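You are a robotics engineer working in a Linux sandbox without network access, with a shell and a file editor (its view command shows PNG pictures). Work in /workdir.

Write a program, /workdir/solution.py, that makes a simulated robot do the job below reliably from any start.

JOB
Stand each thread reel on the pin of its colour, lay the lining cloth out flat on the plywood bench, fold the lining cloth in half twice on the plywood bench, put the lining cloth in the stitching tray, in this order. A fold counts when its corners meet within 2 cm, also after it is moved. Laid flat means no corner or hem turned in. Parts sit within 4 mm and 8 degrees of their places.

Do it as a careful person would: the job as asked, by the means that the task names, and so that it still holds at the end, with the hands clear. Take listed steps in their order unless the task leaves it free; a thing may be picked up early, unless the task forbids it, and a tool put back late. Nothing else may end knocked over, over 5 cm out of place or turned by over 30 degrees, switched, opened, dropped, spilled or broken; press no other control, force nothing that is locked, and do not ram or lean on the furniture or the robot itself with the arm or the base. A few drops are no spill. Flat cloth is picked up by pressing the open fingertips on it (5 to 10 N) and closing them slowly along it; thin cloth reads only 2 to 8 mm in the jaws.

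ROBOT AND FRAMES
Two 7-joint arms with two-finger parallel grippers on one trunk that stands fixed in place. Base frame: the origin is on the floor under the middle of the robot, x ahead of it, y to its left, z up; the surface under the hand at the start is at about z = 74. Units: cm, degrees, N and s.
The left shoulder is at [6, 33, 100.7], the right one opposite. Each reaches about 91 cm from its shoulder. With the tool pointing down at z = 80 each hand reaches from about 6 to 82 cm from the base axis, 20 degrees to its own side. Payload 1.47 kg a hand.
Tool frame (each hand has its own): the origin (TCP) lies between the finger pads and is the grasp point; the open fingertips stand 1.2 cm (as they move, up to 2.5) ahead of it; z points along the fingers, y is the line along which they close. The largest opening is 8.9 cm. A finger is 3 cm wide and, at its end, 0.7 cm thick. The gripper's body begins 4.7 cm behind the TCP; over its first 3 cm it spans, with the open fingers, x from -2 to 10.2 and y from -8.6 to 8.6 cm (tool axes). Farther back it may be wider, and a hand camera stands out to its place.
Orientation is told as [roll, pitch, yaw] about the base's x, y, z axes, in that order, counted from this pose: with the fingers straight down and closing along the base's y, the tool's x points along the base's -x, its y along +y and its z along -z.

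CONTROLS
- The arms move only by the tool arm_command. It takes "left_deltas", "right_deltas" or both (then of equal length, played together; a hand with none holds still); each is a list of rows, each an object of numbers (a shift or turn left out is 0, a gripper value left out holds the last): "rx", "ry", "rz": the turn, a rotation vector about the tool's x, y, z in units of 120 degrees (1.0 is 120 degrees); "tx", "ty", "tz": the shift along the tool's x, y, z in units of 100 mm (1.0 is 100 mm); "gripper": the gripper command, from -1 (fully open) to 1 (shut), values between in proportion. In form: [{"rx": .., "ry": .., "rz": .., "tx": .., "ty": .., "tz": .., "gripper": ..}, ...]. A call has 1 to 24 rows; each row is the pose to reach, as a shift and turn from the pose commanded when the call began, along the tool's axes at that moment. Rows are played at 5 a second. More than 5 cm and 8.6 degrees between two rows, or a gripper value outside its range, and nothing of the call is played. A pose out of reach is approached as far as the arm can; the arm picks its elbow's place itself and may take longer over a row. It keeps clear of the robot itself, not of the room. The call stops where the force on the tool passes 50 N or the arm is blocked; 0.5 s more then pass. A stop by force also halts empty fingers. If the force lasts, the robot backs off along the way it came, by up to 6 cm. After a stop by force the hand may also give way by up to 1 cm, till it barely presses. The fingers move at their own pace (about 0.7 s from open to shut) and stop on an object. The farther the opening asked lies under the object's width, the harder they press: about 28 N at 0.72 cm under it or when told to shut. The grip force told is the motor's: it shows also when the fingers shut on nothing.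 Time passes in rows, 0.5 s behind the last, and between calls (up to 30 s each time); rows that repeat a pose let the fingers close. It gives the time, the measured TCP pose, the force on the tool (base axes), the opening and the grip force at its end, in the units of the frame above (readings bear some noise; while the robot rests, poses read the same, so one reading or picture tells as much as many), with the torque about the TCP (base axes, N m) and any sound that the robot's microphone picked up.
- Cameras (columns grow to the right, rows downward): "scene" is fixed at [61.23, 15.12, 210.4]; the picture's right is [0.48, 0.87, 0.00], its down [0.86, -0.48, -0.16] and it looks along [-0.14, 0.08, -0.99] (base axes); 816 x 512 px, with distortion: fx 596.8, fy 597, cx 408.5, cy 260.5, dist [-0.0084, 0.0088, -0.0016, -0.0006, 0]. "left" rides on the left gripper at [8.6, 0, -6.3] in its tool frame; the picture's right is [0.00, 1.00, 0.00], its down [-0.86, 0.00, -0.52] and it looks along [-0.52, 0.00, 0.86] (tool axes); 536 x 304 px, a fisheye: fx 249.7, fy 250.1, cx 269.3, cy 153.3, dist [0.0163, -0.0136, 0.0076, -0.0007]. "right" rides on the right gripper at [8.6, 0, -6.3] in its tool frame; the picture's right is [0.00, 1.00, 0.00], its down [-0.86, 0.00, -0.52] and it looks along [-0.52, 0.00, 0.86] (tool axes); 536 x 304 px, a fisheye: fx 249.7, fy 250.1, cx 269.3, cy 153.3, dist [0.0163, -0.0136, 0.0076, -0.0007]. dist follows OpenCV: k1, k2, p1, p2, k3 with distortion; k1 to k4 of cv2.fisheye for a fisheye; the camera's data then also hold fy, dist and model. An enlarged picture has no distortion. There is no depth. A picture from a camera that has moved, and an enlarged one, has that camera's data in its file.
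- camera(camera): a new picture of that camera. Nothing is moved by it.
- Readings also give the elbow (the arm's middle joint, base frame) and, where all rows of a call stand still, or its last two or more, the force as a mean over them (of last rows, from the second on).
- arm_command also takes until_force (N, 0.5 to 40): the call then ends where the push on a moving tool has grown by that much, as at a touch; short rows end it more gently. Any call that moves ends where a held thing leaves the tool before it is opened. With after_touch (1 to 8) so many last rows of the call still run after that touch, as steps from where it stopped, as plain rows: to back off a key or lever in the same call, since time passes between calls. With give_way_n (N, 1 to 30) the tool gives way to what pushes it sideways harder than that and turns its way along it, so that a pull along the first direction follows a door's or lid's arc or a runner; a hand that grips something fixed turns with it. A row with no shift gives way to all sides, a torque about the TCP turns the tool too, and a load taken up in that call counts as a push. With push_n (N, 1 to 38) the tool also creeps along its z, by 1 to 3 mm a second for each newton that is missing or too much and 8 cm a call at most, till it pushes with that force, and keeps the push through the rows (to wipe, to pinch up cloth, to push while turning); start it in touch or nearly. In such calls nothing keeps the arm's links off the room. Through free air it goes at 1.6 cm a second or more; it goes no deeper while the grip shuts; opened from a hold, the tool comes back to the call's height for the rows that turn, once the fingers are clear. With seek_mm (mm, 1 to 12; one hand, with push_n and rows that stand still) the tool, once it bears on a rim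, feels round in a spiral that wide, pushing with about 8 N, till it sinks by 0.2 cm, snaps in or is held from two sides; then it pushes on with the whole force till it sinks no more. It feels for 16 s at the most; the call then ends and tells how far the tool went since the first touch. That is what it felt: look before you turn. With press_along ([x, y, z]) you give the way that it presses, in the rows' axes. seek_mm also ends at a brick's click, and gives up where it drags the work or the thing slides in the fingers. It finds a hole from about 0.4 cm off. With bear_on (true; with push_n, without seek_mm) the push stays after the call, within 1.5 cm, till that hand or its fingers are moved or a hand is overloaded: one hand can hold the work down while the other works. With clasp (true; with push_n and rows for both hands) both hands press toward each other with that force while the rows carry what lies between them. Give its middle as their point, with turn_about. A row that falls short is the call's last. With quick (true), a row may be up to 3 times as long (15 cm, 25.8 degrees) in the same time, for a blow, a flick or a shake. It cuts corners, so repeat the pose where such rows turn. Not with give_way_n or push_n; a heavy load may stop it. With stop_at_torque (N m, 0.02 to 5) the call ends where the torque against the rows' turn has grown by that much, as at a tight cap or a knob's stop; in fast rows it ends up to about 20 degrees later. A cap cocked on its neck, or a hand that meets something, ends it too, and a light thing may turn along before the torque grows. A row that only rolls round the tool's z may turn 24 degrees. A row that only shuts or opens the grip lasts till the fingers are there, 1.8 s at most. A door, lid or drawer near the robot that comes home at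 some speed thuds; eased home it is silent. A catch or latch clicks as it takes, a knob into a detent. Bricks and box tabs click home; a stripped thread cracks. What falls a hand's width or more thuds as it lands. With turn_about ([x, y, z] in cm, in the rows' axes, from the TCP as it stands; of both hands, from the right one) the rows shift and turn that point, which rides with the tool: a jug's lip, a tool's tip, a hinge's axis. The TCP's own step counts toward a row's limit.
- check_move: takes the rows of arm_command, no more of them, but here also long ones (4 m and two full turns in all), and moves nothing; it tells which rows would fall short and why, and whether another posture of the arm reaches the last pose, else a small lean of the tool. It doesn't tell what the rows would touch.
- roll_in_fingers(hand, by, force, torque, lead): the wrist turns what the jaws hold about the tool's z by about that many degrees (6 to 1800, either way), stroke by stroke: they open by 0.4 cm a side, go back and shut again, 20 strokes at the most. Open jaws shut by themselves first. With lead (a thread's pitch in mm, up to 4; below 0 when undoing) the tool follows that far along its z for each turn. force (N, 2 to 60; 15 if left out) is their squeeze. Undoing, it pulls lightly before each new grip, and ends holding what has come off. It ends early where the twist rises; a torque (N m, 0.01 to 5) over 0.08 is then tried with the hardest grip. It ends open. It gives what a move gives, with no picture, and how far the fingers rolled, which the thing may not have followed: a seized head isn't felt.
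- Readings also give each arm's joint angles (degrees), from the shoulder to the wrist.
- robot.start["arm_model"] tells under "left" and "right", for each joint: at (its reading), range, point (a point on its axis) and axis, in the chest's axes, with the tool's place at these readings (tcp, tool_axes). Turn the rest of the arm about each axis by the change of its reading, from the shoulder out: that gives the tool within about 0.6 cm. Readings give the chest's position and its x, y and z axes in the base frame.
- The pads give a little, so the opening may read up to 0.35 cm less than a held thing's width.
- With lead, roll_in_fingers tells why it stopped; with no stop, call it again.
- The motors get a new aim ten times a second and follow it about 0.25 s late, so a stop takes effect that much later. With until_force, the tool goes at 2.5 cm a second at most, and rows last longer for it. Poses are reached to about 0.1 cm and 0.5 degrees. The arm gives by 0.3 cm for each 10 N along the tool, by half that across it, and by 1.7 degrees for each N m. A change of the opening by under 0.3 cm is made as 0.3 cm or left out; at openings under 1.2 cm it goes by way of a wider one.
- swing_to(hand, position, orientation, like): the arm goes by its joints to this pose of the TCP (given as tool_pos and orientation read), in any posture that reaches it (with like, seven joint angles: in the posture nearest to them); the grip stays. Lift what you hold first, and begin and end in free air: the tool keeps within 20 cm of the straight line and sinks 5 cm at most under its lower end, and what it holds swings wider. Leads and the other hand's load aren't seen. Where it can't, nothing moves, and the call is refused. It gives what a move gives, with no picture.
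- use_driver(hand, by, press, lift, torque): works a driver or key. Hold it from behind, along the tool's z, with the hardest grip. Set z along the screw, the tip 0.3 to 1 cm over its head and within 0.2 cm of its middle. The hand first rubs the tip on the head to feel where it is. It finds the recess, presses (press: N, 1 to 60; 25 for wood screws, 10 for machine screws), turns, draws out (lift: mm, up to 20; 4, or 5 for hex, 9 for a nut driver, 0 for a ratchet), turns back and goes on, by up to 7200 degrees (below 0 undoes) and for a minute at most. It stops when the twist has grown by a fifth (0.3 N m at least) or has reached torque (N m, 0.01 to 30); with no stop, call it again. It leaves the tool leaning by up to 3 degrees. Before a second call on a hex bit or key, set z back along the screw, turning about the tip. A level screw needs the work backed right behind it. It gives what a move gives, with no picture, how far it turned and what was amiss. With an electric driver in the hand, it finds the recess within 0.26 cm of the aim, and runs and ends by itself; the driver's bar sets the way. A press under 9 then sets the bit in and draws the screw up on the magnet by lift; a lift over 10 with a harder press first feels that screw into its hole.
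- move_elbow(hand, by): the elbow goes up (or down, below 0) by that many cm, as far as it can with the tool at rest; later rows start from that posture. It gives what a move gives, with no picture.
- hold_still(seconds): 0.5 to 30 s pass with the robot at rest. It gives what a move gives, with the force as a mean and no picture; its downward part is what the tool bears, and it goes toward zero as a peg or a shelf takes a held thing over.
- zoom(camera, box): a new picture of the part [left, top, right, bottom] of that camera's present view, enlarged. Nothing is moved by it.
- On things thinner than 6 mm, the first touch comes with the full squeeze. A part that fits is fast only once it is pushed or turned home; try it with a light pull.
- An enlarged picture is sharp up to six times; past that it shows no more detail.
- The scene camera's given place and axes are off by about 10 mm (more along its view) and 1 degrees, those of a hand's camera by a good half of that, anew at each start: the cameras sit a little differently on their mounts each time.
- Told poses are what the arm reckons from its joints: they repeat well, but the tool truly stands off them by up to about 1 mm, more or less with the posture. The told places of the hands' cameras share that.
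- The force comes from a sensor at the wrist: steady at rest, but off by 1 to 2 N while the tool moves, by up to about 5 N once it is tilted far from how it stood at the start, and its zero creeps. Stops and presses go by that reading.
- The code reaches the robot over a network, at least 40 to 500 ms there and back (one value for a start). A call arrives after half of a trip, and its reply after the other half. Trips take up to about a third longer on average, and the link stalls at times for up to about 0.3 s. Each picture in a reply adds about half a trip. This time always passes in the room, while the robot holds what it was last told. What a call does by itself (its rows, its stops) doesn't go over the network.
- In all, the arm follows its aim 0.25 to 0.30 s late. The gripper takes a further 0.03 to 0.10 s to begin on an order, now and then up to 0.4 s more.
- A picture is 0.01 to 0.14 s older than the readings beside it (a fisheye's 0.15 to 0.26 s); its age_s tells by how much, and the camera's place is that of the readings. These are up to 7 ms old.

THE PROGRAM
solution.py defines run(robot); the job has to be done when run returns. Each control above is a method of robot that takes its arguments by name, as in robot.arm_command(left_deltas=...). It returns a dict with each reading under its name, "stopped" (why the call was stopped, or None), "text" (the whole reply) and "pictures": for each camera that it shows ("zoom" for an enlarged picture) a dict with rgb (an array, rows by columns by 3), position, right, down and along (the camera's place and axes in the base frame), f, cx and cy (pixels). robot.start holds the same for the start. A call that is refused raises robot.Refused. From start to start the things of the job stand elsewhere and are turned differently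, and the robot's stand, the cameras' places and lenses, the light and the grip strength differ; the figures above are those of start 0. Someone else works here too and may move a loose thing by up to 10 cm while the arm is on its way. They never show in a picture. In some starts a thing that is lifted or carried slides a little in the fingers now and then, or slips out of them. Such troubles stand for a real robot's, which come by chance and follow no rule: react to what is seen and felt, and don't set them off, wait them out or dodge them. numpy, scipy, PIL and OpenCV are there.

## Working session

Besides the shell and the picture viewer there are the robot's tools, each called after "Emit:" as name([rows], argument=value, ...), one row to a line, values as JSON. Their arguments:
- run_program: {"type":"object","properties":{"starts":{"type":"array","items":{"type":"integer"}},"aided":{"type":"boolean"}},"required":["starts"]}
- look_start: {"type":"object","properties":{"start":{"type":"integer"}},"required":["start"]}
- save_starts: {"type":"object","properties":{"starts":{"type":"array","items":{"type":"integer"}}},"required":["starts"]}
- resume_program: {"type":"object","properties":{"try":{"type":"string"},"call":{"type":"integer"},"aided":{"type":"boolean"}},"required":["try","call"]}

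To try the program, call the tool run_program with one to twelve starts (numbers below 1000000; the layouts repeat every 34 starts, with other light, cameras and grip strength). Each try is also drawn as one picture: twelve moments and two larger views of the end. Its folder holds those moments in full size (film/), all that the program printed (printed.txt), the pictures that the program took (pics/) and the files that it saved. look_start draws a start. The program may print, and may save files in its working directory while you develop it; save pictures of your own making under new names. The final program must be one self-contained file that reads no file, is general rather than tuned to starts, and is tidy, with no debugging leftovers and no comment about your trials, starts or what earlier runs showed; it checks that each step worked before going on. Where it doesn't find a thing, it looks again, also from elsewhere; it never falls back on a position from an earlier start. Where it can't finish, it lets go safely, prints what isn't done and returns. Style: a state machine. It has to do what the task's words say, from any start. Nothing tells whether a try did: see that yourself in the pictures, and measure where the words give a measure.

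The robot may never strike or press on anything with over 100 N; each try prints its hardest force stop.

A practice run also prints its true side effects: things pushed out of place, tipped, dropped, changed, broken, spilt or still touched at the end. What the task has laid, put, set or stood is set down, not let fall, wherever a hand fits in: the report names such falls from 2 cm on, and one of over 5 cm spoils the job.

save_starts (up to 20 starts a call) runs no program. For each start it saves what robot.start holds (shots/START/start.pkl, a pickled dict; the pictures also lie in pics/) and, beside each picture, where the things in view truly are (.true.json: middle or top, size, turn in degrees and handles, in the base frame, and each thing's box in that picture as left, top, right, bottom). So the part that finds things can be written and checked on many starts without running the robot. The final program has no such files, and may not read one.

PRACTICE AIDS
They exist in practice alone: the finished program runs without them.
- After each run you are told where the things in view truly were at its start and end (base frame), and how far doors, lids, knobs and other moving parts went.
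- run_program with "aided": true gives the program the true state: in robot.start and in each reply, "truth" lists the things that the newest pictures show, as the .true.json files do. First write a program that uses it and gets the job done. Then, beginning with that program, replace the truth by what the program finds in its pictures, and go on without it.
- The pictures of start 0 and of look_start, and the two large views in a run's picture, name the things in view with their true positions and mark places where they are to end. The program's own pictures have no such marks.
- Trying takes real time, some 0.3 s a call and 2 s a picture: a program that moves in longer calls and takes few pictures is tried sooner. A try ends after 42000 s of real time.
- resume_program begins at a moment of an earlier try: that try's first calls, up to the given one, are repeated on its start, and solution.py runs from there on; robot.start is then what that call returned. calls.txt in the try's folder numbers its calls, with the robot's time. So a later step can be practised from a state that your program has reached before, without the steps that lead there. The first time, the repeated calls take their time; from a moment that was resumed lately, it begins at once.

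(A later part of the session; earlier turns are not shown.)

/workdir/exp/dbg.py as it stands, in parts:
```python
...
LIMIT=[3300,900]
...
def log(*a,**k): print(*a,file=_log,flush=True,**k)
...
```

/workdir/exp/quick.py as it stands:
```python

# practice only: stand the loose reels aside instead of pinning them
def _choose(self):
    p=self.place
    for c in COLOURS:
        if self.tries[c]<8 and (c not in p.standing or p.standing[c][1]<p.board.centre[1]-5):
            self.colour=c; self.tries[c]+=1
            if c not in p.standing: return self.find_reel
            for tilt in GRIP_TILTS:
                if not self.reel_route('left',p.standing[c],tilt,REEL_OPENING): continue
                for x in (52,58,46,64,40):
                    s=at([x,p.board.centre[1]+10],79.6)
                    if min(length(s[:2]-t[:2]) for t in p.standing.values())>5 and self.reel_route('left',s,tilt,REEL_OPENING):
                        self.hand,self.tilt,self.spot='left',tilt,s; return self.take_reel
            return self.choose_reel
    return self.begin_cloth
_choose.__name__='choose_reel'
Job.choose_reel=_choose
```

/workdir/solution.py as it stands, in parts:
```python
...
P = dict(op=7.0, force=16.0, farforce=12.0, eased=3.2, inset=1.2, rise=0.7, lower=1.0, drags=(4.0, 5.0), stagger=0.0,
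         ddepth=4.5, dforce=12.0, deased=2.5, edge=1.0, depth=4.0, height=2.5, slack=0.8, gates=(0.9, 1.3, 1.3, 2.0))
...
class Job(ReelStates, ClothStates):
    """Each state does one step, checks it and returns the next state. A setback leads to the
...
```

```bash
cd /workdir && cat src/b_arm.py src/c_body.py
```

```text
# ---------------------------------------------------------------- arm model

# The stretched right arm, seen from its shoulder; the left one is its mirror image.
JOINT_POINTS = np.array([[0, 0, 0], [0, 0, 0], [0, 0, 29.3], [5.25, 0, 29.3],
                         [-2.5, 0, 63.55], [-2.5, 0, 63.55], [-10.1, 0, 73.25]])
TCP_POINT = np.array([-10.1, 0, 88.25])
JOINT_LOW = np.array([-168, -62, -80, 22, -168, -88, -168])
JOINT_HIGH = np.array([168, 112, 80, 172, 168, 170, 168])
# Balls that cover the links: link, middle, radius.
ARM_BALLS = np.array([
    [0, 0, 0, -14, 6.5], [0, 0, 0, -6, 6.5], [1, 0, 6, 0, 7], [1, 0, 5, 9, 6], [1, 0, 0, 17, 6], [2, 2, 1, 24, 6], [2, 5.25, 2, 29.3, 6],
    [3, 5.25, -7, 29.3, 6], [3, 1, -7, 34, 5.5], [3, -2.5, -4, 38, 5.5], [3, -2.5, 0, 42, 5.5],
    [4, -2.5, 0, 48, 5], [4, -2.5, -3.5, 54, 4], [4, -2.5, -6, 59, 4], [4, -2.5, -5, 63.55, 5],
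    [5, -2.5, 0, 63.55, 5], [5, -2.5, 5, 63.55, 5], [5, -10.1, 4, 63.55, 5], [5, -10.1, 0, 64.5, 5],
    [5, -10.1, 0, 70, 5]])
UPPER_ARM = 10  # so many of them reach to just past the elbow
# Balls that cover the gripper and its camera, in the tool's frame.
HAND_BALLS = np.array([
    [0, 0, -13, 4.2], [0, 2.6, -9.5, 3], [0, -2.6, -9.5, 3], [0, 0, -6.7, 2.2],
    [5.5, 0, -12, 1.8], [8.8, 0, -10, 1.8], [9.0, 1.0, -7.0, 2.2], [9.0, -1.0, -7.0, 2.2], [-4, 0, -13, 3.2]])
# The same for a finger: x, out from its pad, back from its tip, radius.
FINGER_BALLS = np.array([
    [1.05, 0.35, 0.5, 0.55], [-1.05, 0.35, 0.5, 0.55], [0, 0.35, 0.5, 0.55],
    [0.9, 0.6, 1.9, 0.75], [-0.9, 0.6, 1.9, 0.75], [0.7, 0.9, 3.4, 1.0], [-0.7, 0.9, 3.4, 1.0],
    [0, 1.3, 4.9, 1.5], [0.9, 2.6, 6.2, 1.6], [-0.9, 2.6, 6.2, 1.6]])


@dataclass(frozen=True)
class Pose:
    """A tool pose. heading: the bearing of the camera's side with the fingers down.
    lean: the way in which the fingers are then tipped, as long as the angle in degrees."""
    pos: np.ndarray
    heading: float
    lean: tuple = (0.0, 0.0)

    @cached_property
    def axes(self):
        c, s = way(self.heading)
        upright = np.array([[c, s, 0.0], [s, -c, 0.0], [0.0, 0.0, -1.0]])
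        return turning([self.lean[1], -self.lean[0], 0.0]) @ upright

    @staticmethod
    def tilted(pos, heading, tilt=0.0):
        return Pose(np.asarray(pos, float), heading, tuple(tilt * way(heading)))

    @staticmethod
    def from_axes(pos, axes):
        lean = unit(axes[:2, 2]) * math.degrees(math.acos(np.clip(-axes[2, 2], -1, 1)))
        return Pose(np.asarray(pos, float), bearing(axes[:, 0] @ turning([lean[1], -lean[0], 0.0])), tuple(lean))

    def to(self, pos):
        return replace(self, pos=np.asarray(pos, float))

    def shifted(self, by):
        by = np.asarray(by, float)
        return self.to(self.pos + (by if len(by) == 3 else at(by, 0.0)))

    def raised(self, by):
        return self.shifted(by * UP)

    def at_height(self, z):
        return self.to(at(self.pos, z))

    def touching(self, point, opening=0.0):
        """The same turn, with the fingertips over a point and their lowest corner at its height."""
        x, y, z = self.axes.T
        return self.to(point + (1.5 * abs(x[2]) + (opening / 2 + 0.7) * abs(y[2])) * UP - tip_ahead(opening) * z)

    def turned(self, angle, about):
        """Turned about an upright line through a point."""
        turn = turning(angle * UP)
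        return Pose(about + turn @ (self.pos - about), self.heading + angle, tuple(turn[:2, :2] @ self.lean))

    def leaning(self, by):
        return replace(self, lean=tuple(np.add(self.lean, by)))

    @property
    def tips(self):
        return self.pos + tip_ahead(0.0) * self.axes[:, 2]

    def is_near(self, other):
        return length(self.pos - other.pos) < 1.0 and np.abs(self.axes - other.axes).max() < 0.2

    def blend(self, other, t):
        lean = np.array(self.lean) * (1 - t) + np.array(other.lean) * t
        return Pose(self.pos * (1 - t) + other.pos * t,
                    self.heading * (1 - t) + other.heading * t, tuple(lean))


def tip_ahead(opening):
    """How far the fingertips stand ahead of the TCP; they swing on links of 5.5 cm."""
    return np.sqrt(5.5 ** 2 - (np.asarray(opening) / 2 - 0.9) ** 2) - 3.0


class Arm:
    """Kinematics of one arm, for many postures (rows of joint angles) at once."""

    def __init__(self, hand, chest):
        self.side = SIDE[hand]
        self.shoulder = np.asarray(chest) + [6.0, 33.0 * self.side, 0.0]

    def outward(self, pos):
        return bearing(np.asarray(pos)[:2] - self.shoulder[:2])

    def unwound(self, pose, roll=0.0):
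        """The same pose, with its heading within half a turn of where a roll of the wrist points."""
        near = self.outward(pose.pos) + self.side * roll
        return replace(pose, heading=near + wrap(pose.heading - near))

    def links(self, joints):
        """Each link's turn and the place of its joint."""
        count = len(joints)
        turn = np.broadcast_to(np.eye(3), (count, 3, 3))
        place = np.broadcast_to(self.shoulder, (count, 3))
        turns, places = [], []
        for k in range(7):
            place = place + turn @ (JOINT_POINTS[k] - JOINT_POINTS[max(k - 1, 0)])
            angle = np.radians(joints[:, k]) * (1.0 if k % 2 else -self.side)
            a, b, fixed = (2, 0, 1) if k % 2 else (0, 1, 2)
            step = np.zeros((count, 3, 3))
            step[:, fixed, fixed] = 1.0
            step[:, a, a] = step[:, b, b] = np.cos(angle)
            step[:, b, a] = np.sin(angle)
            step[:, a, b] = -step[:, b, a]
            turn = turn @ step
            turns.append(turn)
            places.append(place)
        return np.stack(turns, 1), np.stack(places, 1)

    @staticmethod
    def tool(turns, places):
        return places[:, 6] + turns[:, 6] @ (TCP_POINT - JOINT_POINTS[6]), turns[:, 6] * [-1.0, -1.0, 1.0]

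    def step_toward(self, joints, pos, axes, swivel=None):
        """One least-motion step toward tool poses. With swivel (degrees, outward positive)
        the elbow is steered too. Returns the new joints and the miss before the step, in cm."""
        turns, places = self.links(joints)
        tcp, tool_axes = self.tool(turns, places)
        spin = np.where((np.arange(7) % 2 == 1)[:, None], turns[..., 1], -self.side * turns[..., 2])
        jacobian = np.concatenate([np.cross(spin, tcp[:, None] - places) / 50.0, spin], 2)
        twist = 0.5 * np.cross(tool_axes, axes, axis=1).sum(2)
        error = np.concatenate([(pos - tcp) / 50.0, twist], 1)
        miss = 50.0 * length(error)
        if swivel is not None:
            tips = np.cross(spin, spin[:, 3:4])[..., 2:] * (np.arange(7) < 3)[:, None]
            wanted = -self.side * np.sin(np.radians(swivel))
            jacobian = np.concatenate([jacobian, 0.3 * tips], 2)
            error = np.column_stack([error, 0.3 * (wanted - spin[:, 3, 2])])
        damping = 1e-4 + 0.05 * np.square(error).sum(1)
        normal = jacobian.transpose(0, 2, 1) @ jacobian + damping[:, None, None] * np.eye(error.shape[1])
        return joints + np.degrees(jacobian @ np.linalg.solve(normal, error[..., None]))[..., 0], miss

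    def wrist(self, pos, axes):
        """For tool poses: the way out from the shoulder, the tool's tilt that way, and how far out
        and up the wrist is."""
        back = pos - 24.7 * axes[..., 2] - self.shoulder
        out = unit(back[:, :2])
        tilt = np.arctan2((axes[:, :2, 2] * out).sum(1), -axes[:, 2, 2])
        return out, tilt, length(back[:, :2]) - 7.6 * np.cos(tilt), back[:, 2] - 7.6 * np.sin(tilt)

    def reaching(self, point, heading, lean=(0.0, 0.0)):
        """The pose with the shut fingertips at a point; it leans outward or inward as far as the reach demands."""
        for more in sorted(range(-60, 91, 6), key=abs):
            pose = Pose(point, heading, lean).leaning(more * way(self.outward(point))).touching(point)
            radius, height = self.wrist(pose.pos[None], pose.axes[None])[2:]
            if radius[0] > 23.0 and np.hypot(radius, height)[0] < 62.0:
                break
        return pose

    def solve(self, poses, swivel=0.0):
        """Elbow-up postures for poses, and which of them are reached within the joints' ranges."""
        pos = np.array([p.pos for p in poses])
        axes = np.array([p.axes for p in poses])
        out, tilt, radius, height = self.wrist(pos, axes)
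        span = np.clip(np.hypot(radius, height), 12.0, 63.5)
        upper, fore = 29.77, 35.12
        shoulder = np.degrees(np.arctan2(radius, height)
                              - np.arccos((upper ** 2 + span ** 2 - fore ** 2) / (2 * upper * span))) - 10.2
        elbow = 202.9 - np.degrees(np.arccos((upper ** 2 + fore ** 2 - span ** 2) / (2 * upper * fore)))
        facing = np.degrees(np.arctan2(out[:, 1], out[:, 0]))
        roll = wrap(np.array([p.heading for p in poses]) - facing)
        zero = np.zeros(len(poses))
        joints = np.column_stack([-self.side * facing, shoulder, zero, elbow, zero,
                                  180 - np.degrees(tilt) - shoulder - elbow, self.side * roll])
        for _ in range(14):
            joints, miss = self.step_toward(joints, pos, axes, swivel)
        return joints, (miss < 0.1) & self.in_range(joints)

    def follow(self, joints, paths):
        """The postures by which the arm follows paths (equally long lists of poses) from first
        postures, and which of the paths it can keep to."""
        postures, kept = [joints], np.ones(len(joints), bool)
        for poses in zip(*paths):
            pos, axes = np.array([p.pos for p in poses]), np.array([p.axes for p in poses])
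            for _ in range(5):
                joints, miss = self.step_toward(joints, pos, axes)
            postures.append(joints)
            kept &= (miss < 0.2) & self.in_range(joints)
        return np.stack(postures, 1), kept

    @staticmethod
    def in_range(joints):
        """Within the joints' ranges, and away from where shoulder or wrist lose a freedom."""
        sines, cosines = np.sin(np.radians(joints)) ** 2, np.cos(np.radians(joints)) ** 2
        return (((joints > JOINT_LOW) & (joints < JOINT_HIGH)).all(-1)
                & (sines[..., 1] + cosines[..., 2] > 0.25) & (sines[..., 5] + cosines[..., 4] > 0.15))

    def balls(self, joints, opening):
        """Middles and radii of the balls that cover arm, hand and fingers, in that order."""
        turns, places = self.links(joints)
        link = ARM_BALLS[:, 0].astype(int)
        offsets = ARM_BALLS[:, 1:4] * [1.0, -self.side, 1.0] - JOINT_POINTS[link]
        middles = places[:, link] + (turns[:, link] @ offsets[..., None])[..., 0]
        hand, radii = hand_balls(*self.tool(turns, places), opening)
        return np.concatenate([middles, hand], 1), np.concatenate([ARM_BALLS[:, 4], radii])


def hand_balls(pos, axes, opening):
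    x, out, back, radius = FINGER_BALLS.T
    fingers = [np.column_stack([x, s * (opening / 2 + out), tip_ahead(opening) - back, radius]) for s in (1, -1)]
    balls = np.vstack([HAND_BALLS, *fingers])
    return pos[:, None] + balls[:, :3] @ axes.transpose(0, 2, 1), balls[:, 3]


# ---------------------------------------------------------------- motion

SWIVELS = (0.0, -25.0, 25.0)


class Setback(Exception):
    """A step has not gone as planned; the state machine looks again and decides anew."""


class NoWay(Setback):
    """An arm can't get where it should; it has touched nothing."""


def block(centre, half=(0.0, 0.0), top=300.0, bottom=0.0, yaw=0.0, rounding=0.0):
    """An upright obstacle: a box in the plan, grown by rounding."""
    return [centre[0], centre[1], *half, *way(yaw), rounding, bottom, top]


def gaps(points, blocks):
    """The distance of each point from the nearest block; below zero inside."""
    nearest = np.full(points.shape[:-1], np.inf)
    for x, y, half_x, half_y, c, s, rounding, bottom, top in blocks:
        dx, dy = points[..., 0] - x, points[..., 1] - y
        a, b = np.abs(c * dx + s * dy) - half_x, np.abs(c * dy - s * dx) - half_y
        side = np.hypot(np.maximum(a, 0), np.maximum(b, 0)) + np.minimum(np.maximum(a, b), 0) - rounding
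        over = np.maximum(points[..., 2] - top, bottom - points[..., 2])
        gap = np.hypot(np.maximum(side, 0), np.maximum(over, 0)) + np.minimum(np.maximum(side, over), 0)
        nearest = np.minimum(nearest, gap)
    return nearest


def apart(balls, other_balls):
    """The room to spare between the balls of the two arms, for each pair of postures."""
    (middles, radii), (others, other_radii) = balls, other_balls
    squares = (np.square(middles).sum(2)[:, :, None] + np.square(others).sum(2)[:, None]
               - 2 * middles @ others.transpose(0, 2, 1))
    return (np.sqrt(np.maximum(squares, 0)) - radii[:, None] - other_radii).min((1, 2)) - 2.0


def between(keys, counts):
    """The poses along key poses, so many to each leg."""
    return [a.blend(b, k / n) for a, b, n in zip(keys, keys[1:], counts) for k in range(1, n + 1)]


def steps_needed(a, b, shift, turn):
    turned = abs(b.heading - a.heading) + length(np.subtract(b.lean, a.lean))
    return max(1, math.ceil(max(length(b.pos - a.pos) / shift, turned / turn)))


def leg_counts(options):
    """How many poses each leg needs to be checked at, whichever of the options is taken."""
    return np.max([[steps_needed(a, b, 4.0, 12.0) for a, b in zip(keys, keys[1:])]
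                   for _, keys, *_ in options], 0).astype(int)


@dataclass
class Route:
    """Key poses for a hand, the postures along them, and the least room to spare in cm."""
    hand: str
    keys: list
    postures: np.ndarray
    room: float
    cost: float
    note: object = None

    @property
    def price(self):
        return self.cost + 40 * max(0.0, 1.0 - self.room)


def total_price(routes):
    return sum(route.price for route in routes)


class Body:
    """The two arms: their readings, and moves that keep clear of the blocks around them."""

    MARGINS = np.repeat([2.0, 0.7, 0.1], [len(ARM_BALLS), len(HAND_BALLS), 2 * len(FINGER_BALLS)])

    def __init__(self, robot):
        self.robot = robot
        self.readings = dict(robot.start)
        self.arm = {h: Arm(h, robot.start["chest position"]) for h in HANDS}

    def call(self, control, **arguments):
        reply = getattr(self.robot, control)(**arguments)
        self.readings.update(reply)
        return reply

    @staticmethod
    def check(reply):
        if reply["stopped"]:
            raise Setback(reply["stopped"])

    def opening(self, hand):
        return self.readings[hand + "_width"]

    def force(self, hand):
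        return np.array(self.readings[hand + "_ft_force"])

    def joints(self, hand):
        return np.array(self.readings[hand + "_joint angles"], float)

    def pose(self, hand):
        """The measured pose; its heading is unwound as the wrist joint is."""
        turn = Rotation.from_euler("xyz", self.readings[hand + "_orientation"], degrees=True)
        pose = Pose.from_axes(self.readings[hand + "_tool_pos"], turn.as_matrix() * [-1.0, 1.0, -1.0])
        return self.arm[hand].unwound(pose, self.joints(hand)[6])

    # Planning.

    def room(self, hand, postures, opening, blocks, other=None):
        """For each posture, the room to spare among blocks and beside the other arm's postures."""
        middles, radii = self.arm[hand].balls(postures.reshape(-1, 7), opening)
        spare = gaps(middles, blocks) - radii - self.MARGINS
        solid = len(ARM_BALLS) + len(HAND_BALLS)
        above = middles[:, :solid, 2] - BENCH_Z - (radii + self.MARGINS)[:solid]
        hand_and_upper_arm = ((middles[:, len(ARM_BALLS):], radii[len(ARM_BALLS):]), (middles[:, :UPPER_ARM], radii[:UPPER_ARM]))
        room = np.min([spare.min(1), above.min(1), apart(*hand_and_upper_arm) + 1.0], 0)
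        if other is not None:
            room = np.minimum(room, apart((middles, radii), self.arm[OTHER[hand]].balls(other.reshape(-1, 7), opening)))
        return room.reshape(postures.shape[:-1])

    def routes(self, hand, options, opening, blocks, other=None, counts=None, onward=False):
        """The routes for those options that a hand can follow, from any posture or onward from its
        present one. An option is a cost, a list of key poses and perhaps a note."""
        arm = self.arm[hand]
        if onward:
            swivels, first = np.zeros(len(options)), np.tile(self.joints(hand), (len(options), 1))
        else:
            swivels = np.repeat(SWIVELS, len(options))
            first, reached = arm.solve([option[1][0] for option in options] * len(SWIVELS), swivels)
            options = list(itertools.compress(options * len(SWIVELS), reached))
            swivels, first = swivels[reached], first[reached]
        if not options:
            return []
        counts = leg_counts(options) if counts is None else counts
        postures, kept = arm.follow(first, [between(option[1], counts) for option in options])
        if not kept.any():
            return []
        rooms = self.room(hand, postures[kept], opening, blocks, other).min(1)
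        return [Route(hand, options[k][1], postures[k], room, options[k][0] + abs(swivels[k]) / 10, *options[k][2:])
                for k, room in zip(np.flatnonzero(kept), rooms)]

    def clear_route(self, hand, options, opening, blocks, **how):
        """The cheapest route with room to spare, or None."""
        options = sorted(options, key=lambda option: option[0])
        for first in range(0, len(options), 40):
            routes = [r for r in self.routes(hand, options[first:first + 40], opening, blocks, **how) if r.room > 0]
            if routes:
                return min(routes, key=lambda route: route.price)
        return None

    def best_route(self, hand, options, opening, blocks):
        """The same beside the other arm as it stands; there has to be one."""
        route = self.clear_route(hand, options, opening, blocks, other=self.joints(OTHER[hand]))
        if route is None:
            raise NoWay(f"no clear route for the {hand} hand")
        return route

    def routes_together(self, options, opening, blocks, **how):
        """The cheapest routes that hands can follow in step, given options for each; none if there are none."""
        counts = leg_counts(itertools.chain(*options.values()))
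        choices = []
        for hand in sorted(options, reverse=True):
            choices.append([route for route in self.routes(hand, options[hand], opening, blocks, counts=counts, **how)
                            if route.room > 0])
            if not choices[-1]:
                return []
        balls = {id(route): self.arm[route.hand].balls(route.postures, opening) for route in itertools.chain(*choices)}
        for routes in sorted(itertools.product(*choices), key=total_price)[:400]:
            first = routes[0]
            if all(apart(balls[id(first)], balls[id(route)]).min() > 0 for route in routes[1:]):
                return list(routes)
        return []

    def swing_room(self, hand, starts, ends, blocks):
        """The room to spare along swings between postures."""
        shares = np.linspace(0.0, 1.0, 17)[:, None]
        postures = starts[:, None] * (1 - shares) + ends[:, None] * shares
        return self.room(hand, postures, self.opening(hand), blocks, self.joints(OTHER[hand]))

    # Moving.

    def swing(self, hand, posture, splits=3):
        """Goes to a posture by the joints, in parts if the tool would stray far from a straight line."""
        arm = self.arm[hand]
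        postures = np.linspace(self.joints(hand), posture, 9)
        pos, axes = arm.tool(*arm.links(postures))
        strays = length(pos - np.linspace(pos[0], pos[-1], 9)).max() > 19 or pos[:, 2].min() < pos[::8, 2].min() - 4
        if not (strays and splits):
            orientation = Rotation.from_matrix(axes[-1] * [-1.0, 1.0, -1.0]).as_euler("xyz", degrees=True)
            try:
                return self.check(self.call("swing_to", hand=hand, position=pos[-1].tolist(),
                                            orientation=orientation.tolist(), like=posture.tolist()))
            except self.robot.Refused as refusal:
                if not splits:
                    raise NoWay(str(refusal)) from refusal
        self.swing(hand, postures[4], splits - 1)
        return self.swing(hand, posture, splits - 1)

    def travel(self, route, blocks):
        """Swings a hand to the beginning of a route, by way of another posture if need be."""
        hand, arm = route.hand, self.arm[route.hand]
        start, end = self.joints(hand)[None], route.postures[:1]
        direct = self.swing_room(hand, start, end, blocks)[0]
        needed = min(direct[0] - 0.5, direct[-1] - 0.5, 0.0)
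        if direct.min() < needed:
            here, there = self.pose(hand), route.keys[0]
            poses = [here.blend(there, t).shifted([ahead, aside, up]) for aside in (0.0, -12.0)
                     for ahead in (0.0, 10.0, -12.0) for up in (4.0, 10.0, -5.0, 18.0) for t in (0.5, 0.0, 1.0)]
            stops, reached = arm.solve(poses * len(SWIVELS), np.repeat(SWIVELS, len(poses)))
            followed, kept = arm.follow(start.repeat(len(poses), 0), [between([here, pose], [8]) for pose in poses])
            stops, reached = np.vstack([stops, followed[:, -1]]), np.concatenate([reached, kept])
            room = np.minimum(self.swing_room(hand, start, stops, blocks), self.swing_room(hand, stops, end, blocks))
            room = np.where(reached, np.minimum(room.min(1), needed), -np.inf)
            if max(room.max(), direct.min()) < needed - 1.0:
                raise NoWay(f"no clear way for the {hand} arm")
            if room.max() > direct.min():
                self.swing(hand, stops[room.argmax()])
        self.swing(hand, end[0])

    def raise_elbow(self, hand):
        """Brings an elbow that has drifted aside back up; the tool stays where it is."""
        if abs(self.joints(hand)[2]) > 25.0:
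            with suppress(self.robot.Refused):
                self.call("move_elbow", hand=hand, by=12.0)

    def withdraw(self, hand, height, blocks):
        """Takes a hand up to a height, by the way that leaves most room."""
        here = self.pose(hand)
        ends = [here.at_height(max(height, here.pos[2])).shifted(by) for by in [(0.0, 0.0), *5.0 * spokes(8)]]
        starts = np.tile(self.joints(hand), (len(ends), 1))
        postures, kept = self.arm[hand].follow(starts, [between([here, end], [6]) for end in ends])
        room = self.room(hand, postures, self.opening(hand), blocks, self.joints(OTHER[hand]))
        self.attempt({hand: ends[np.argmax(np.minimum(room, 0.0).mean(1) + kept)]}, speed=12.0)

    def play(self, tracks, aims=None, **options):
        """Plays lists of (pose, opening), a list for each hand, and returns the last reply. Hands
        that press on something go on from the aims that they were last given."""
        count = len(next(iter(tracks.values())))
        aims = aims or {h: self.pose(h) for h in tracks}
        for first in range(0, count, 24):
            rows = {h + "_deltas": self.rows(t[first - 1][0] if first else aims[h], t[first:first + 24])
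                    for h, t in tracks.items()}
            reply = self.call("arm_command", **rows, **options)
            if reply["stopped"]:
                break
        return reply

    @staticmethod
    def rows(now, track):
        back = now.axes.T
        rows = []
        for pose, opening in track:
            shift = back @ (pose.pos - now.pos) / 10.0
            turn = Rotation.from_matrix(back @ pose.axes).as_rotvec(degrees=True) / 120.0
            row = dict(zip(("tx", "ty", "tz", "rx", "ry", "rz"), map(float, (*shift, *turn))))
            if opening is not None:
                row["gripper"] = float(np.clip(1.0 - 2.0 * opening / MAX_OPENING, -1.0, 1.0))
            rows.append(row)
        return rows

    def attempt(self, *legs, speed=22.0, **options):
        """Goes through legs and returns the last reply. A leg maps hands to poses and may hold
        "speed" (cm/s), "open" (hands to openings) and "wait" (seconds at its end)."""
        hands = [h for h in HANDS if any(h in leg or h in leg.get("open", {}) for leg in legs)]
        last = {h: self.pose(h) for h in hands}
        tracks = {h: [] for h in hands}
        for leg in legs:
            goal = {h: leg.get(h, last[h]) for h in hands}
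            count = max(steps_needed(last[h], goal[h], leg.get("speed", speed) / 5.0, 7.5) for h in hands)
            for h in hands:
                poses = between([last[h], goal[h]], [count]) + [goal[h]] * round(5 * leg.get("wait", 0))
                tracks[h] += [(pose, leg.get("open", {}).get(h)) for pose in poses]
            last = goal
        return self.play(tracks, **options)

    def move(self, *legs, **options):
        """The same for a move that must not be stopped."""
        self.check(self.attempt(*legs, **options))
```

```bash
cd /workdir && cat src/e_outline.py src/f_world.py
```

```text
# ---------------------------------------------------------------- seeing the cloth

def cloth_share(seen):
    """From 0 beside the red cloth to 1 on it; a half on its edge."""
    return np.nan_to_num(np.clip(seen[..., 1] / 0.84, 0, 1) * (seen[..., 2] < 0.17 + 0.25 * seen[..., 1]))


def largest_patch(mask):
    labels, count = ndimage.label(ndimage.binary_opening(mask, iterations=2))
    if not count:
        return labels > 0
    patch = labels == 1 + np.bincount(labels.ravel())[1:].argmax()
    return ndimage.binary_fill_holes(ndimage.binary_dilation(patch, iterations=3, mask=mask))


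def fit_line(points):
    """A point of the line through points, its way from first to last, and how far they stray from it."""
    middle = points.mean(0)
    _, spread, axes = np.linalg.svd(points - middle, full_matrices=False)
    return middle, axes[0] * np.sign(axes[0] @ (points[-1] - points[0]) + 1e-9), spread[1] / math.sqrt(len(points))


def crossing(a, a_way, b, b_way):
    return a + a_way * ((b - a) @ across(b_way)) / (a_way @ across(b_way) + 1e-9)


@dataclass
class Tip:
    """A point of the cloth's outline that juts out. ways: along the outline, ahead and back.
    corner: where these would meet. quality: from 0 to 1, how much it looks like a free corner of the cloth."""
    index: int
    point: np.ndarray
    ways: tuple
    corner: np.ndarray
    quality: float


class Outline:
    """The cloth as a view shows it in the plan. rim: points around it, anticlockwise, STEP apart."""

    STEP = 0.25

    def __init__(self, view, low, high, z=BENCH_Z + CLOTH_THICKNESS):
        self.grid = Grid(low, high, 0.125)
        seen = cv2.GaussianBlur(np.nan_to_num(view.tones_at(self.grid.points(z))), (0, 0), 0.8)
        self.mask = largest_patch(cloth_share(seen) > 0.5)
        self.area = self.mask.sum() * self.grid.cell ** 2
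        if self.area < 60.0:
            raise Setback("the lining cloth is not to be seen")
        contours, _ = cv2.findContours(self.mask.astype(np.uint8), cv2.RETR_EXTERNAL, cv2.CHAIN_APPROX_NONE)
        rim = ndimage.gaussian_filter1d(self.grid.place(max(contours, key=len)[:, 0, ::-1]), 1.0, axis=0, mode="wrap")
        run = np.concatenate([[0.0], np.cumsum(length(np.diff(rim, axis=0)))])
        self.rim = np.column_stack([np.interp(np.arange(0.0, run[-1], self.STEP), run, line) for line in rim.T])
        self.depth = ndimage.distance_transform_edt(self.mask) * self.grid.cell
        lightness = seen[..., 0]
        self.creases = np.abs(cv2.GaussianBlur(lightness, (0, 0), 1.0) - cv2.GaussianBlur(lightness, (0, 0), 3.0))

    def stretch(self, index, start, end):
        """The rim's points between two distances along it from a point."""
        steps = np.linspace(start, end, round(abs(end - start) / self.STEP) + 1) / self.STEP
        return self.rim[(index + np.round(steps).astype(int)) % len(self.rim)]

    @cached_property
    def tips(self):
        ahead, back = unit(np.roll(self.rim, -8, 0) - self.rim), unit(self.rim - np.roll(self.rim, 8, 0))
        turn = np.degrees(np.arctan2((across(back.T).T * ahead).sum(1), (back * ahead).sum(1)))
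        return [self.tip(k) for k in np.flatnonzero((turn > 30) & (turn == ndimage.maximum_filter1d(turn, 21, mode="wrap")))]

    def tip(self, index):
        (a, ahead, a_stray), (b, back, b_stray) = (fit_line(self.stretch(index, 0.75 * s, 5.0 * s)) for s in (1, -1))
        point = self.rim[index]
        angle = (bearing(back) - bearing(ahead)) % 360
        corner = crossing(a, ahead, b, back)
        blunt = length(corner - point)
        inside = point + Grid((0.0, 0.0), (6.0, 6.0), 0.25).points(0.0)[..., :2] @ np.array([ahead, back])
        inside = inside[self.grid.read(self.depth, inside) > 0.9]
        creased = np.mean(self.grid.read(self.creases, inside) > 0.02) if len(inside) else 1.0
        quality = (np.interp(angle, (15, 50, 78, 100, 125, 160), (0.5, 0.8, 1.0, 1.0, 0.3, 0.1))
                   * np.interp(blunt, (0.4, 1.2), (1.0, 0.5))
                   * np.interp(a_stray + b_stray, (0.08, 0.3), (1.0, 0.6))
                   * np.interp(creased, (0.02, 0.3), (1.0, 0.6)))
        return Tip(index, point, (ahead, back), corner if blunt < 1.5 else point, float(quality))

    def worth(self, a, b):
        """How likely it is that the cloth falls open when it hangs from two tips: most of all if
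        a whole edge runs from the one to the other."""
        apart = length(a.point - b.point)
        run = self.STEP * min((a.index - b.index) % len(self.rim), (b.index - a.index) % len(self.rim))
        whole = max(np.interp(run - side, (-9.0, -1.0, 1.0, 5.0), (0.0, 1.0, 1.0, 0.0)) * weight
                    for side, weight in zip(CLOTH_SIDES, (1.0, 0.85)))
        straight = np.interp(apart / run, (0.82, 0.95, 0.99), (0.0, 0.8, 1.0))
        return (a.quality + b.quality + min(a.quality, b.quality)) * (0.4 + whole * straight) * min(apart / 32.0, 1.0)

    @cached_property
    def corners(self):
        """Those of the four-sided figure that fits the rim, anticlockwise."""
        corners = cv2.boxPoints(cv2.minAreaRect(self.rim.astype(np.float32))).astype(float)
        for tolerance in (3.0, 1.0):
            sides = []
            for a, b in zip(corners, np.roll(corners, -1, 0)):
                along, off = Frame(a, bearing(b - a)).local(self.rim).T
                near = (np.abs(off) < tolerance) & (along > tolerance) & (along < length(b - a) - tolerance)
                sides.append(fit_line(self.rim[near])[:2] if near.sum() > 20 else (a, unit(b - a)))
            corners = np.array([crossing(*sides[k - 1], *sides[k]) for k in range(4)])
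        return corners

    @property
    def sides(self):
        return length(np.roll(self.corners, -1, 0) - self.corners)

    @property
    def unevenness(self):
        """How far the rim and its four-sided figure are apart at the most."""
        figure = self.corners.astype(np.float32)
        return max(max(abs(cv2.pointPolygonTest(figure, tuple(point), True)) for point in self.rim[::2]),
                   length(self.rim[:, None] - self.corners).min(0).max())


# ---------------------------------------------------------------- the workplace

HAND_CAMERA, HAND_CAMERA_AIM = np.array([8.6, 0.0, -6.3]), unit([-0.42, 0.0, 0.91])
TRAVEL_Z, SHELF_Z = 91.0, 116.0


class Workplace:
    """What is known of the bench and the things on it, and the ways to look at them."""

    def __init__(self, body):
        self.body = body
        pictures = body.robot.start["pictures"]
        self.cameras = {name: Camera(name, pictures[name]) for name in ("scene", *HANDS)}
        self.first_views = [self.view(name, pictures[name]) for name in self.cameras]
        self.corner = find_bench(self.first_views)
        self.doubt = 2.0
        self.tray = self.board = None
        self.standing, self.seated, self.heap = {}, set(), []
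        self.parkings = {}

    @property
    def bounds(self):
        return self.corner, self.corner + [BENCH_DEPTH, BENCH_WIDTH]

    def pin(self, colour):
        return self.tray.place(PINS[COLOURS.index(colour)])

    def seat(self, colour):
        """Where the top of a reel is on its pin."""
        return at(self.pin(colour), SEATED_TOP_Z)

    def reel_tops(self, but=None):
        tops = {**self.standing, **{colour: self.seat(colour) for colour in self.seated}}
        return [top for colour, top in tops.items() if colour != but]

    def ground(self, xy):
        """The height of what a reel stands on at a place."""
        if (np.abs(self.tray.local(xy)) < TRAY_HALF).all():
            return DISC_Z if self.tray.local(xy)[1] > PIN_ROW - 3.4 else TRAY_FLOOR_Z
        on_board = self.board and (np.abs(self.board.local(xy)) < BOARD_HALF).all()
        return BENCH_Z + BOARD_THICKNESS if on_board else BENCH_Z

    def furniture(self):
        """The walls along the bench's left and far edges, the shelf on struts over its far right
        corner, the robot's own stand and all that is behind it."""
        (_, right), (far, left) = self.bounds
        return [block((50.0, left + 50.3), (200.0, 50.0), rounding=self.doubt),
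                block((far + 50.0, 0.0), (50.0, 200.0), rounding=self.doubt),
                block((far, right), (28.5, 35.0), 130.0, 113.5, rounding=self.doubt),
                *[block((far, right + aside), (out, 1.0), 130.0, low, rounding=self.doubt)
                  for aside in (3.2, 31.7) for out, low in ((8.0, 103.0), (15.0, 107.0), (22.0, 110.5))],
                block((4.0, 0.0), (11.5, 48.0), BENCH_Z + 1.0),
                block((-5.0, 0.0), rounding=3.0),
                block((-67.0, 0.0), (50.0, 200.0))]

    def blocks(self, but=None):
        """All that the hands must keep off, but for one reel."""
        blocks = self.furniture() + self.heap
        blocks += [block(top, top=top[2], rounding=REEL_RADIUS) for top in self.reel_tops(but)]
        blocks += [block(pin, top=PIN_TOP_Z, rounding=0.3) for pin in self.tray.place(PINS)] + self.board_blocks()
        x, y = np.subtract(TRAY_HALF, 0.5)
        for middle, half in (((x, 0), (0, y)), ((-x, 0), (0, y)), ((0, -y), (x, 0)), ((0, y), (x, 0))):
            blocks.append(block(self.tray.place(middle), half, TRAY_RIM_Z, yaw=self.tray.yaw, rounding=0.5))
        return blocks + [block(self.pin("white"), (x, 3.4), DISC_Z, yaw=self.tray.yaw)]

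    def board_blocks(self):
        board = self.board
        return [block(board.centre, BOARD_HALF, BENCH_Z + BOARD_THICKNESS, yaw=board.yaw)] if board else []

    def bare(self, points):
        """How far points of the bench are from its front edge, the tray and the board."""
        blocks = [block(self.tray.centre, TRAY_HALF, yaw=self.tray.yaw, rounding=0.5), *self.board_blocks()]
        return np.minimum(gaps(at(points, BENCH_Z / 2), blocks), points[..., 0] - self.corner[0])

    def in_tray(self, points):
        return (np.abs(self.tray.local(points) - TRAY_BAY) < np.add(TRAY_BAY_HALF, 0.5)).all()

    def overall(self, height=86.0):
        """The furniture, and a layer over the whole bench that covers whatever may be on it."""
        return self.furniture() + [block(np.mean(self.bounds, 0), (BENCH_DEPTH / 2, BENCH_WIDTH / 2), height)]

    def go(self, route):
        self.body.travel(route, self.overall())

    def view(self, name, picture):
        body = self.body
        arms = [body.arm[h].balls(body.joints(h)[None], body.opening(h)) for h in HANDS]
        return View(self.cameras[name], picture, [ball for middles, radii in arms for ball in zip(middles[0], radii)])

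    def look(self, name):
        return self.view(name, self.body.call("camera", camera=name)["pictures"][name])

    def look_closer(self, points):
        """An enlarged picture of the scene that covers some points."""
        whole = self.first_views[0]
        pixels = whole.pixels(points, anywhere=True).reshape(-1, 2)
        low = np.clip(pixels.min(0), 0, whole.size - 60)
        box = [int(v) for v in (*low, *np.clip(pixels.max(0), low + 60, whole.size))]
        return self.view("scene", self.body.call("zoom", camera="scene", box=box)["pictures"]["zoom"])

    def nearer_hand(self, point):
        return min(HANDS, key=lambda hand: length(point[:2] - self.body.arm[hand].shoulder[:2]))

    def look_at(self, hand, target, turn=0.0, tilt=25.0, distance=28.0):
        """Points a hand's camera at a target, as nearly from the asked side as the arm can."""
        outward = self.body.arm[hand].outward(target)
        options = []
        for t, lean, far in itertools.product(range(-100, 101, 20), (0, 12, 25, 40, 55), (0, 5, 12)):
            pose = Pose.tilted(target, outward + t, lean)
            pose = pose.shifted(-pose.axes @ (HAND_CAMERA + (distance + far) * HAND_CAMERA_AIM))
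            behind = max(0.0, self.corner[0] - pose.pos[0])
            options.append((abs(t - turn) + abs(lean - tilt) + 4 * far + 10 * behind, [pose]))
        self.go(self.body.best_route(hand, options, MAX_OPENING, self.overall()))
        return self.look(hand)

    def parking(self, hand):
        """A place on a hand's own side, out of the other's way and the scene camera's view."""
        if (hand, self.doubt) not in self.parkings:
            arm, options = self.body.arm[hand], []
            for facing, reach, z in itertools.product(range(-20, 61, 10), (25, 30, 36), (95, 101)):
                pos = at(arm.shoulder[:2] + reach * way(SIDE[hand] * facing), z)
                options.append((2 * abs(reach - 30) - z / 3 - facing, [Pose.tilted(pos, SIDE[hand] * (facing - 15))]))
            lane = Grid(self.corner + [2.0, 20.0], self.corner + [50.0, 97.0], 1.5).points(BENCH_Z)

            def price(route):
                middles, radii = arm.balls(route.postures, PINCH_OPENING)
                view = View(self.cameras["scene"], self.first_views[0].picture, zip(middles[0], radii))
                return route.price + 3 * view.hidden(lane).sum()

            routes = self.body.routes(hand, options, MAX_OPENING, self.overall())
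            self.parkings[hand, self.doubt] = min(routes, key=lambda route: (route.room < 0, price(route)))
        return self.parkings[hand, self.doubt]

    def park(self, hand):
        route = self.parking(hand)
        if length(self.body.pose(hand).pos - route.keys[0].pos) > 1.0:
            self.go(route)

    def loose_tops(self, view, reach=200.0):
        """The reel tops over the bench in a view but for those at the pins, which a pin on a pale disc may feign."""
        low, high = np.clip(view.position[:2] + [[-reach], [reach]], *self.bounds)
        pins = self.tray.place(PINS)
        return [(top, colour) for top, colour in find_reel_tops(view, low - 1.0, high + 1.0)
                if length(pins - view.slid(top, DISC_Z)[:2]).min() > DISC_RADIUS
                and length(pins - view.slid(top, SEATED_TOP_Z)[:2]).min() > REEL_RADIUS]

    def calibrate(self, views):
        """Adjusts the cameras and the places of tray and reels till all their lines of sight meet."""
        tops = [(view, top, colour) for view in views for top, colour in self.loose_tops(view)]
        named = [(top, colour) for view, top, colour in tops if colour and length(top - view.position) < 70.0]
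        reels = {colour: np.median([top for top, c in named if c == colour], 0) for _, colour in named}
        sightings = []
        for view in views:
            tray = find_tray(view, self.tray.centre - 30.0, self.tray.centre + 30.0)
            seen = {COLOURS.index(colour): disc for colour, disc in (find_discs(view, tray) if tray else {}).items()}
            for k, guess in enumerate(reels.values(), len(PINS)):
                near = min((top for v, top, _ in tops if v is view), key=lambda t: length(t - guess), default=guess + 9)
                if length(near - guess) < (4.5 if view.camera.name == "scene" else 3.0):
                    seen[k] = near
            if seen:
                sightings.append((view, list(seen), view.pixels(list(seen.values()), anywhere=True)))
        doubts = np.concatenate([camera.doubt for camera in self.cameras.values()])

        def misses(unknowns, heights, height_doubt, tolerance):
            errors, tray, places = np.split(unknowns, [len(doubts), len(doubts) + 3])
            for camera, error in zip(self.cameras.values(), errors.reshape(3, -1)):
                camera.error = error
            self.tray, self.standing = Frame(tray[:2], tray[2]), dict(zip(reels, places.reshape(-1, 3)))
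            marks = np.vstack([at(self.tray.place(PINS), DISC_Z), places.reshape(-1, 3)])
            off = np.vstack([view.pixels(marks[seen], anywhere=True) - pixels for view, seen, pixels in sightings]) / 0.5
            off /= np.sqrt(1 + length(off) / tolerance + (length(off) / (3 * tolerance)) ** 2)[:, None]
            return np.concatenate([errors / doubts, (places[2::3] - heights) / height_doubt, off.ravel()])

        unknowns = np.concatenate([0 * doubts, self.tray.centre, [self.tray.yaw], *reels.values()])
        for height_doubt, tolerance in ((0.5, 20.0), (0.03, 3.0)):
            heights = np.array([self.ground(self.standing.get(c, reels[c])) + REEL_HEIGHT for c in reels])
            unknowns = least_squares(misses, unknowns, args=(heights, height_doubt, tolerance), max_nfev=10).x
            misses(unknowns, heights, height_doubt, tolerance)
            self.board = find_board([v for v in views if v.camera.name != "right"], *self.bounds, self.tray)
        self.corner, self.doubt = find_bench(self.first_views + views[-1:]), 0.0

    def fit_tray(self, middles):
        """Moves the tray so that its pins are under the middles of their colours."""
        if middles:
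            own = np.array([PINS[COLOURS.index(colour)] for colour in middles])
            seen = np.array(list(middles.values()))[:, :2]
            yaw = bearing((own[:, 0] - own[:, 0].mean()) @ seen) if len(middles) > 2 else self.tray.yaw
            self.tray = Frame(seen.mean(0) - Frame(np.zeros(2), yaw).place(own.mean(0)), yaw)

    def note_tray(self, view):
        """Brings the tray's place up to date. Returns the free discs and the seated tops that show."""
        def marks(tray):
            tops = find_seated(view, tray)
            discs = {c: middle for c, middle in find_discs(view, tray).items() if c not in self.seated | set(tops)}
            return len(discs) + len(tops), tray, discs, tops

        found = marks(self.tray)
        if found[0] < 3:
            middle = self.pin("white")
            rough = find_tray(view, middle - 28.0, middle + 28.0, self.seated, self.tray.yaw + np.arange(-60, 61, 2))
            found = max(found, marks(rough or self.tray), key=lambda option: option[0])
        _, self.tray, discs, tops = found
        self.fit_tray({**discs, **tops})
        return discs, tops

    def note_reels(self, view):
        """Brings the places of the standing reels in a hand's view up to date. Returns their colours."""
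        seen = set()
        for top, colour in self.loose_tops(view, 26.0):
            z = self.ground(top) + REEL_HEIGHT
            if gaps(at(top, BENCH_Z), self.heap) > 2.0 or top[2] < z + 0.7:
                top = view.slid(top, z)
            lost = set(COLOURS) - self.seated - set(self.standing)
            known = [c for c, old in self.standing.items() if length((top - old)[:2]) < 2.4]
            if known and colour not in lost:
                colour = known[0]
            elif len(lost) == 1 and not colour:
                colour, = lost
            if colour and colour not in self.seated | seen:
                self.standing = {c: old for c, old in self.standing.items() if c not in known} | {colour: top}
                seen.add(colour)
        return seen

    def note_heap(self, view):
        """Covers the cloth with blocks that grow higher toward its middle."""
        grid = Grid(*self.bounds, 0.5)
        inside = ndimage.distance_transform_edt(largest_patch(cloth_share(view.tones_at(grid.points(76.0))) > 0.5))
        cells = np.argwhere(inside[::7, ::7] > 1) * 7
        self.heap = [block(grid.place(cell), top=min(83.0, 77.5 + 0.6 * inside[tuple(cell)]), rounding=2.0)
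                     for cell in cells]

    def cloth_outline(self):
        """The cloth as the scene camera sees it, or a hand's where the shelf is in the way."""
        for hand in HANDS:
            self.park(hand)
        grid = Grid(self.bounds[0] - 4.0, self.bounds[1], 0.5)
        points = grid.points(BENCH_Z)
        scene = self.look("scene")
        self.note_tray(scene)
        points = points[largest_patch(cloth_share(scene.tones_at(points)) > 0.5)]
        if not len(points):
            raise Setback("the lining cloth is not to be seen")
        around, middle = points[::5, None] + at(4.0 * spokes(8), 0.0), points.mean(0)
        z = self.ground(middle) + CLOTH_THICKNESS
        if self.in_tray(middle) and gaps(scene.slid(around, SHELF_Z), self.furniture()).min() < 0:
            bay = at(self.tray.place(TRAY_BAY), z)
            return Outline(self.look_at(self.nearer_hand(bay), bay, tilt=12.0, distance=38.0), bay - 26.0, bay + 26.0, z)
        return Outline(self.look_closer(around), points.min(0) - 4.0, points.max(0) + 4.0, z)
```

```bash
cd /workdir && cat dev/seq.py dev/folds.py; cat build.sh; sed -n 268,283p src/h_cloth.py; cat dev/why.py | head -60
```

```text
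import sys,re,glob
for d in sorted(glob.glob(f'/workdir/runs/{sys.argv[1]}_start*'),key=lambda d:int(d.split('start')[-1])):
    o=[];on=0
    for l in open(d+'/log.txt'):
        if l.startswith('STATE begin_cloth') or l.startswith('MOMENT'): on=1
        if not on: continue
        if l.startswith('STATE'):
            n=l.split()[1]
            if n not in('look_at_cloth','begin_cloth'): o.append({'relay_cloth':'R','lift_cloth':'Li','lay_cloth':'La','fold_hanging':'F1','fold_over':'F2','drag_to_tray':'D','draw_back':'B','recover_cloth':'rec'}.get(n,n))
        elif l.startswith('  LOOK'):
            m=re.search(r'#(\d+) area (\d+) .*uneven (\S+) folds (\S+)',l); o.append(f'[#{m[1]} {m[2]} u{m[3]}'+('' if m[4]=='None' else ' f'+m[4])+']')
        elif l.startswith(('SETBACK','CRASH')): o.append('!'+l.strip()[8:40])
    print(d.split('start')[-1],' '.join(o).replace('R Li La','L').replace('Li La','L'))
import sys,re,glob,numpy as np,itertools
def spread(C,n):
    D=np.linalg.norm(C[:,None,:]-C[None],axis=2)
    return min(max(D[0,1],D[2,3]),max(D[0,3],D[1,2])) if n=='F1' else D.max()
for run in sys.argv[1].split(','):
  for d in sorted(glob.glob(f'/workdir/runs/{run}_start*'),key=lambda d:int(d.split('start')[-1])):
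    kind=None;o=[]
    for l in open(d+'/log.txt'):
        if l.startswith('STATE') and 'look' not in l and 'recover' not in l:
            kind={'fold_hanging':'F1','fold_over':'F2','drag_to_tray':'D'}.get(l.split()[1]); ev=[]
        if kind and l.startswith('  PINCH'):
            m=re.search(r'PINCH (\w).* in (\S+) .* lean \[(.*?)\] -> w (\S+)',l); ev.append(f'w{m[4]}' if kind=='F1' else f'{m[1]} in{m[2]} l{np.linalg.norm(np.array(m[3].split(),float)):.0f} w{m[4]}')
        if kind and l.startswith('  TRAIL'): ev.append('d'+l.split()[4]+'/'+l.split()[6])
        if kind and l.startswith('SETBACK'): ev.append('!'+l[8:28])
        if kind and l.startswith('  LOOK'):
            m=re.search(r'#(\d+) area (\d+) .*uneven (\S+) folds (\S+) stuck \d+ (.*)',l); t=eval(m[5])
            o.append(f"{kind}#{m[1]} {' '.join(ev)} {m[2]} u{m[3]} S{spread(np.array(t[1]),kind) if t else -1:.1f}"); kind=None
    if o: print(d.split('start')[-1],' | '.join(o))
#!/bin/bash
cd /workdir; cat src/*.py "$@" > solution.py; python -c "import ast;ast.parse(open('/workdir/solution.py').read())"
        k = int(np.argmax(side_middles(self.cloth.corners)[:, 0]))
        size = (sides[[k, k - 1]] + sides[[k - 2, k - 3]]) / 2
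        lack = np.array(CLOTH_SIDES)[::1 if size[0] < size[1] else -1] - size
        return way(90.0 * (-1) ** stuck * ((lack[0] > max(lack[1], 0.7)) != (stuck % 3 == 2)))

    def lift_choices(self):
        """Yields lists of ways to take the cloth, the best first: by two tips, or else by one."""
        cloth, stuck = self.cloth, self.tries["stuck"] % 4
        spread = cloth.area > 0.8 * CLOTH_AREA
        faulty = self.faulty_way() if spread else np.zeros(2)
        pairs = [(a, b) for a, b in itertools.combinations(cloth.tips, 2) if length(a.point - b.point) > 17]
        pairs.sort(key=lambda pair: -cloth.worth(*pair) * (
            1.6 + stuck if unit(pair[0].point + pair[1].point - 2 * cloth.rim.mean(0)) @ faulty > 0.7 else 1.0))
        for pair in pairs[:8] if spread else pairs[stuck // 2:8 * (stuck < 3)]:
            yield [dict(zip(HANDS, pair)), dict(zip(HANDS, pair[::-1]))]
        for tip in sorted(cloth.tips, key=lambda tip: -tip.quality):
from dry3 import *
def explain(j):
    """makes cloth_routes tell why it fails"""
    body=j.body; cr=j.cloth_routes
    def routes(options,**how):
        R=cr(options,**how); s=[]
        if not all(options.values()): print('    no grip',[h for h,o in options.items() if not o]); return R
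        counts=G['leg_counts'](itertools.chain(*options.values())); ends=np.cumsum([0,*counts]); ok={}
        for h,o in options.items():
            arm=body.arm[h]; first,reached=arm.solve([x[1][0] for x in o]*3,np.repeat(G['SWIVELS'],len(o))); oo=list(itertools.compress(o*3,reached))
            if how.get('onward'): oo=o; first=np.tile(body.joints(h),(len(o),1)); reached=np.ones(len(o),bool)
            post,_=arm.follow(first[reached],[G['between'](x[1],counts) for x in oo])
            pos=np.array([[p.pos for p in [x[1][0]]+G['between'](x[1],counts)] for x in oo])
            tcp=arm.tool(*arm.links(post.reshape(-1,7)))[0].reshape(pos.shape)
            good=(length(tcp-pos)<.3); rng=arm.in_range(post); room=body.room(h,post,5.5,j.place.blocks())
            def far(m): return np.where(m.all(1),ends[-1]+1,np.argmin(m,1))
            f=np.minimum(np.minimum(far(good),far(rng)),far(room>0)); b=f.argmax(); ok[h]=post[f>ends[-1]]
            if f[b]>ends[-1]: s.append(f'{h} ok {len(ok[h])}')
            else: i=f[b]; s.append(f'{h} fails leg {np.searchsorted(ends,i)} at {pos[b,i].round()} reach {good[b,i]:d} range {rng[b,i]:d} {post[b,i].round()} room {room[b,i]:.1f}')
        if not R and all(len(v) for v in ok.values()) and len(ok)==2:
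            A=[G['apart'](body.arm['left'].balls(a,5.5),body.arm['right'].balls(b,5.5)) for a in ok['left'][:25] for b in ok['right'][:25]]
            a=max(A,key=min); s.append(f'apart {a.min():.1f} leg {np.searchsorted(ends,a.argmin())}')
        print('   ',*s,'FOUND' if R else '',sep=' | '); return R
    j.cloth_routes=routes
```

```bash
cd /workdir && cat > exp/x11.py <<'EOF'

LIMIT[:]=[2600,3000]
_rng=np.random.default_rng()
_c=lambda *a:a[_rng.integers(len(a))]
def draw():
    c=_c
    P.update(op=c(7.,8.),force=c(14.,18.),eased=c(2.8,3.4),rise=c(.4,.7),lower=c(.3,1.3),inset=c(.8,1.5))
    log('PARAM',{k:P[k] for k in('op','force','eased','rise','lower','inset')})
_look=Job.look_at_cloth
def _look2(self):
    n=_look(self)
    if n is None: log('DONE'); n=self.lift_cloth
    if n==self.fold_again: draw()
    return n
_look2.__name__='look_at_cloth'
Job.look_at_cloth=_look2
P['gates']=(.9,1.5,2.0,2.5)
MOST_SECONDS=9000
EOF
sed -i "s/'fold_hanging':'F1','fold_over':'F2'/'fold_once':'F1','fold_again':'F2'/" dev/seq.py dev/folds.py
./build.sh exp/dbg.py && cp solution.py /tmp/sol_mock.py; grep -n "solution" dev/dry*.py dev/lk.py | head
```

```text
dev/dry.py:1:"""runs solution.py's fold state on a kinematic mock with a fake flat cloth"""
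dev/dry.py:5:G={'__name__':'__main__'}; exec(compile(open('/workdir/solution.py').read(),'solution.py','exec'),G)
```

```bash
cd /workdir/dev && sed -i "s#open('/workdir/solution.py')#open(__import__('os').environ.get('SOL','/workdir/solution.py'))#" dry.py && export SOL=/tmp/sol_mock.py && (LIFT=0 WHY=1 nohup python dry7.py 0 33 > /tmp/m1.txt 2>&1; LIFT=0 WIDE=1 nohup python dry7.py $(seq 0 33) > /tmp/m2.txt 2>&1 ) & 
cd /workdir/dev && export SOL=/tmp/sol_mock.py && (FOLD=0 nohup python dry7.py $(seq 0 33) > /tmp/m3.txt 2>&1 ) &
sleep 5; cd /workdir && ./build.sh exp/dbg.py exp/quick.py exp/x11.py
```

```text
(no output)
```

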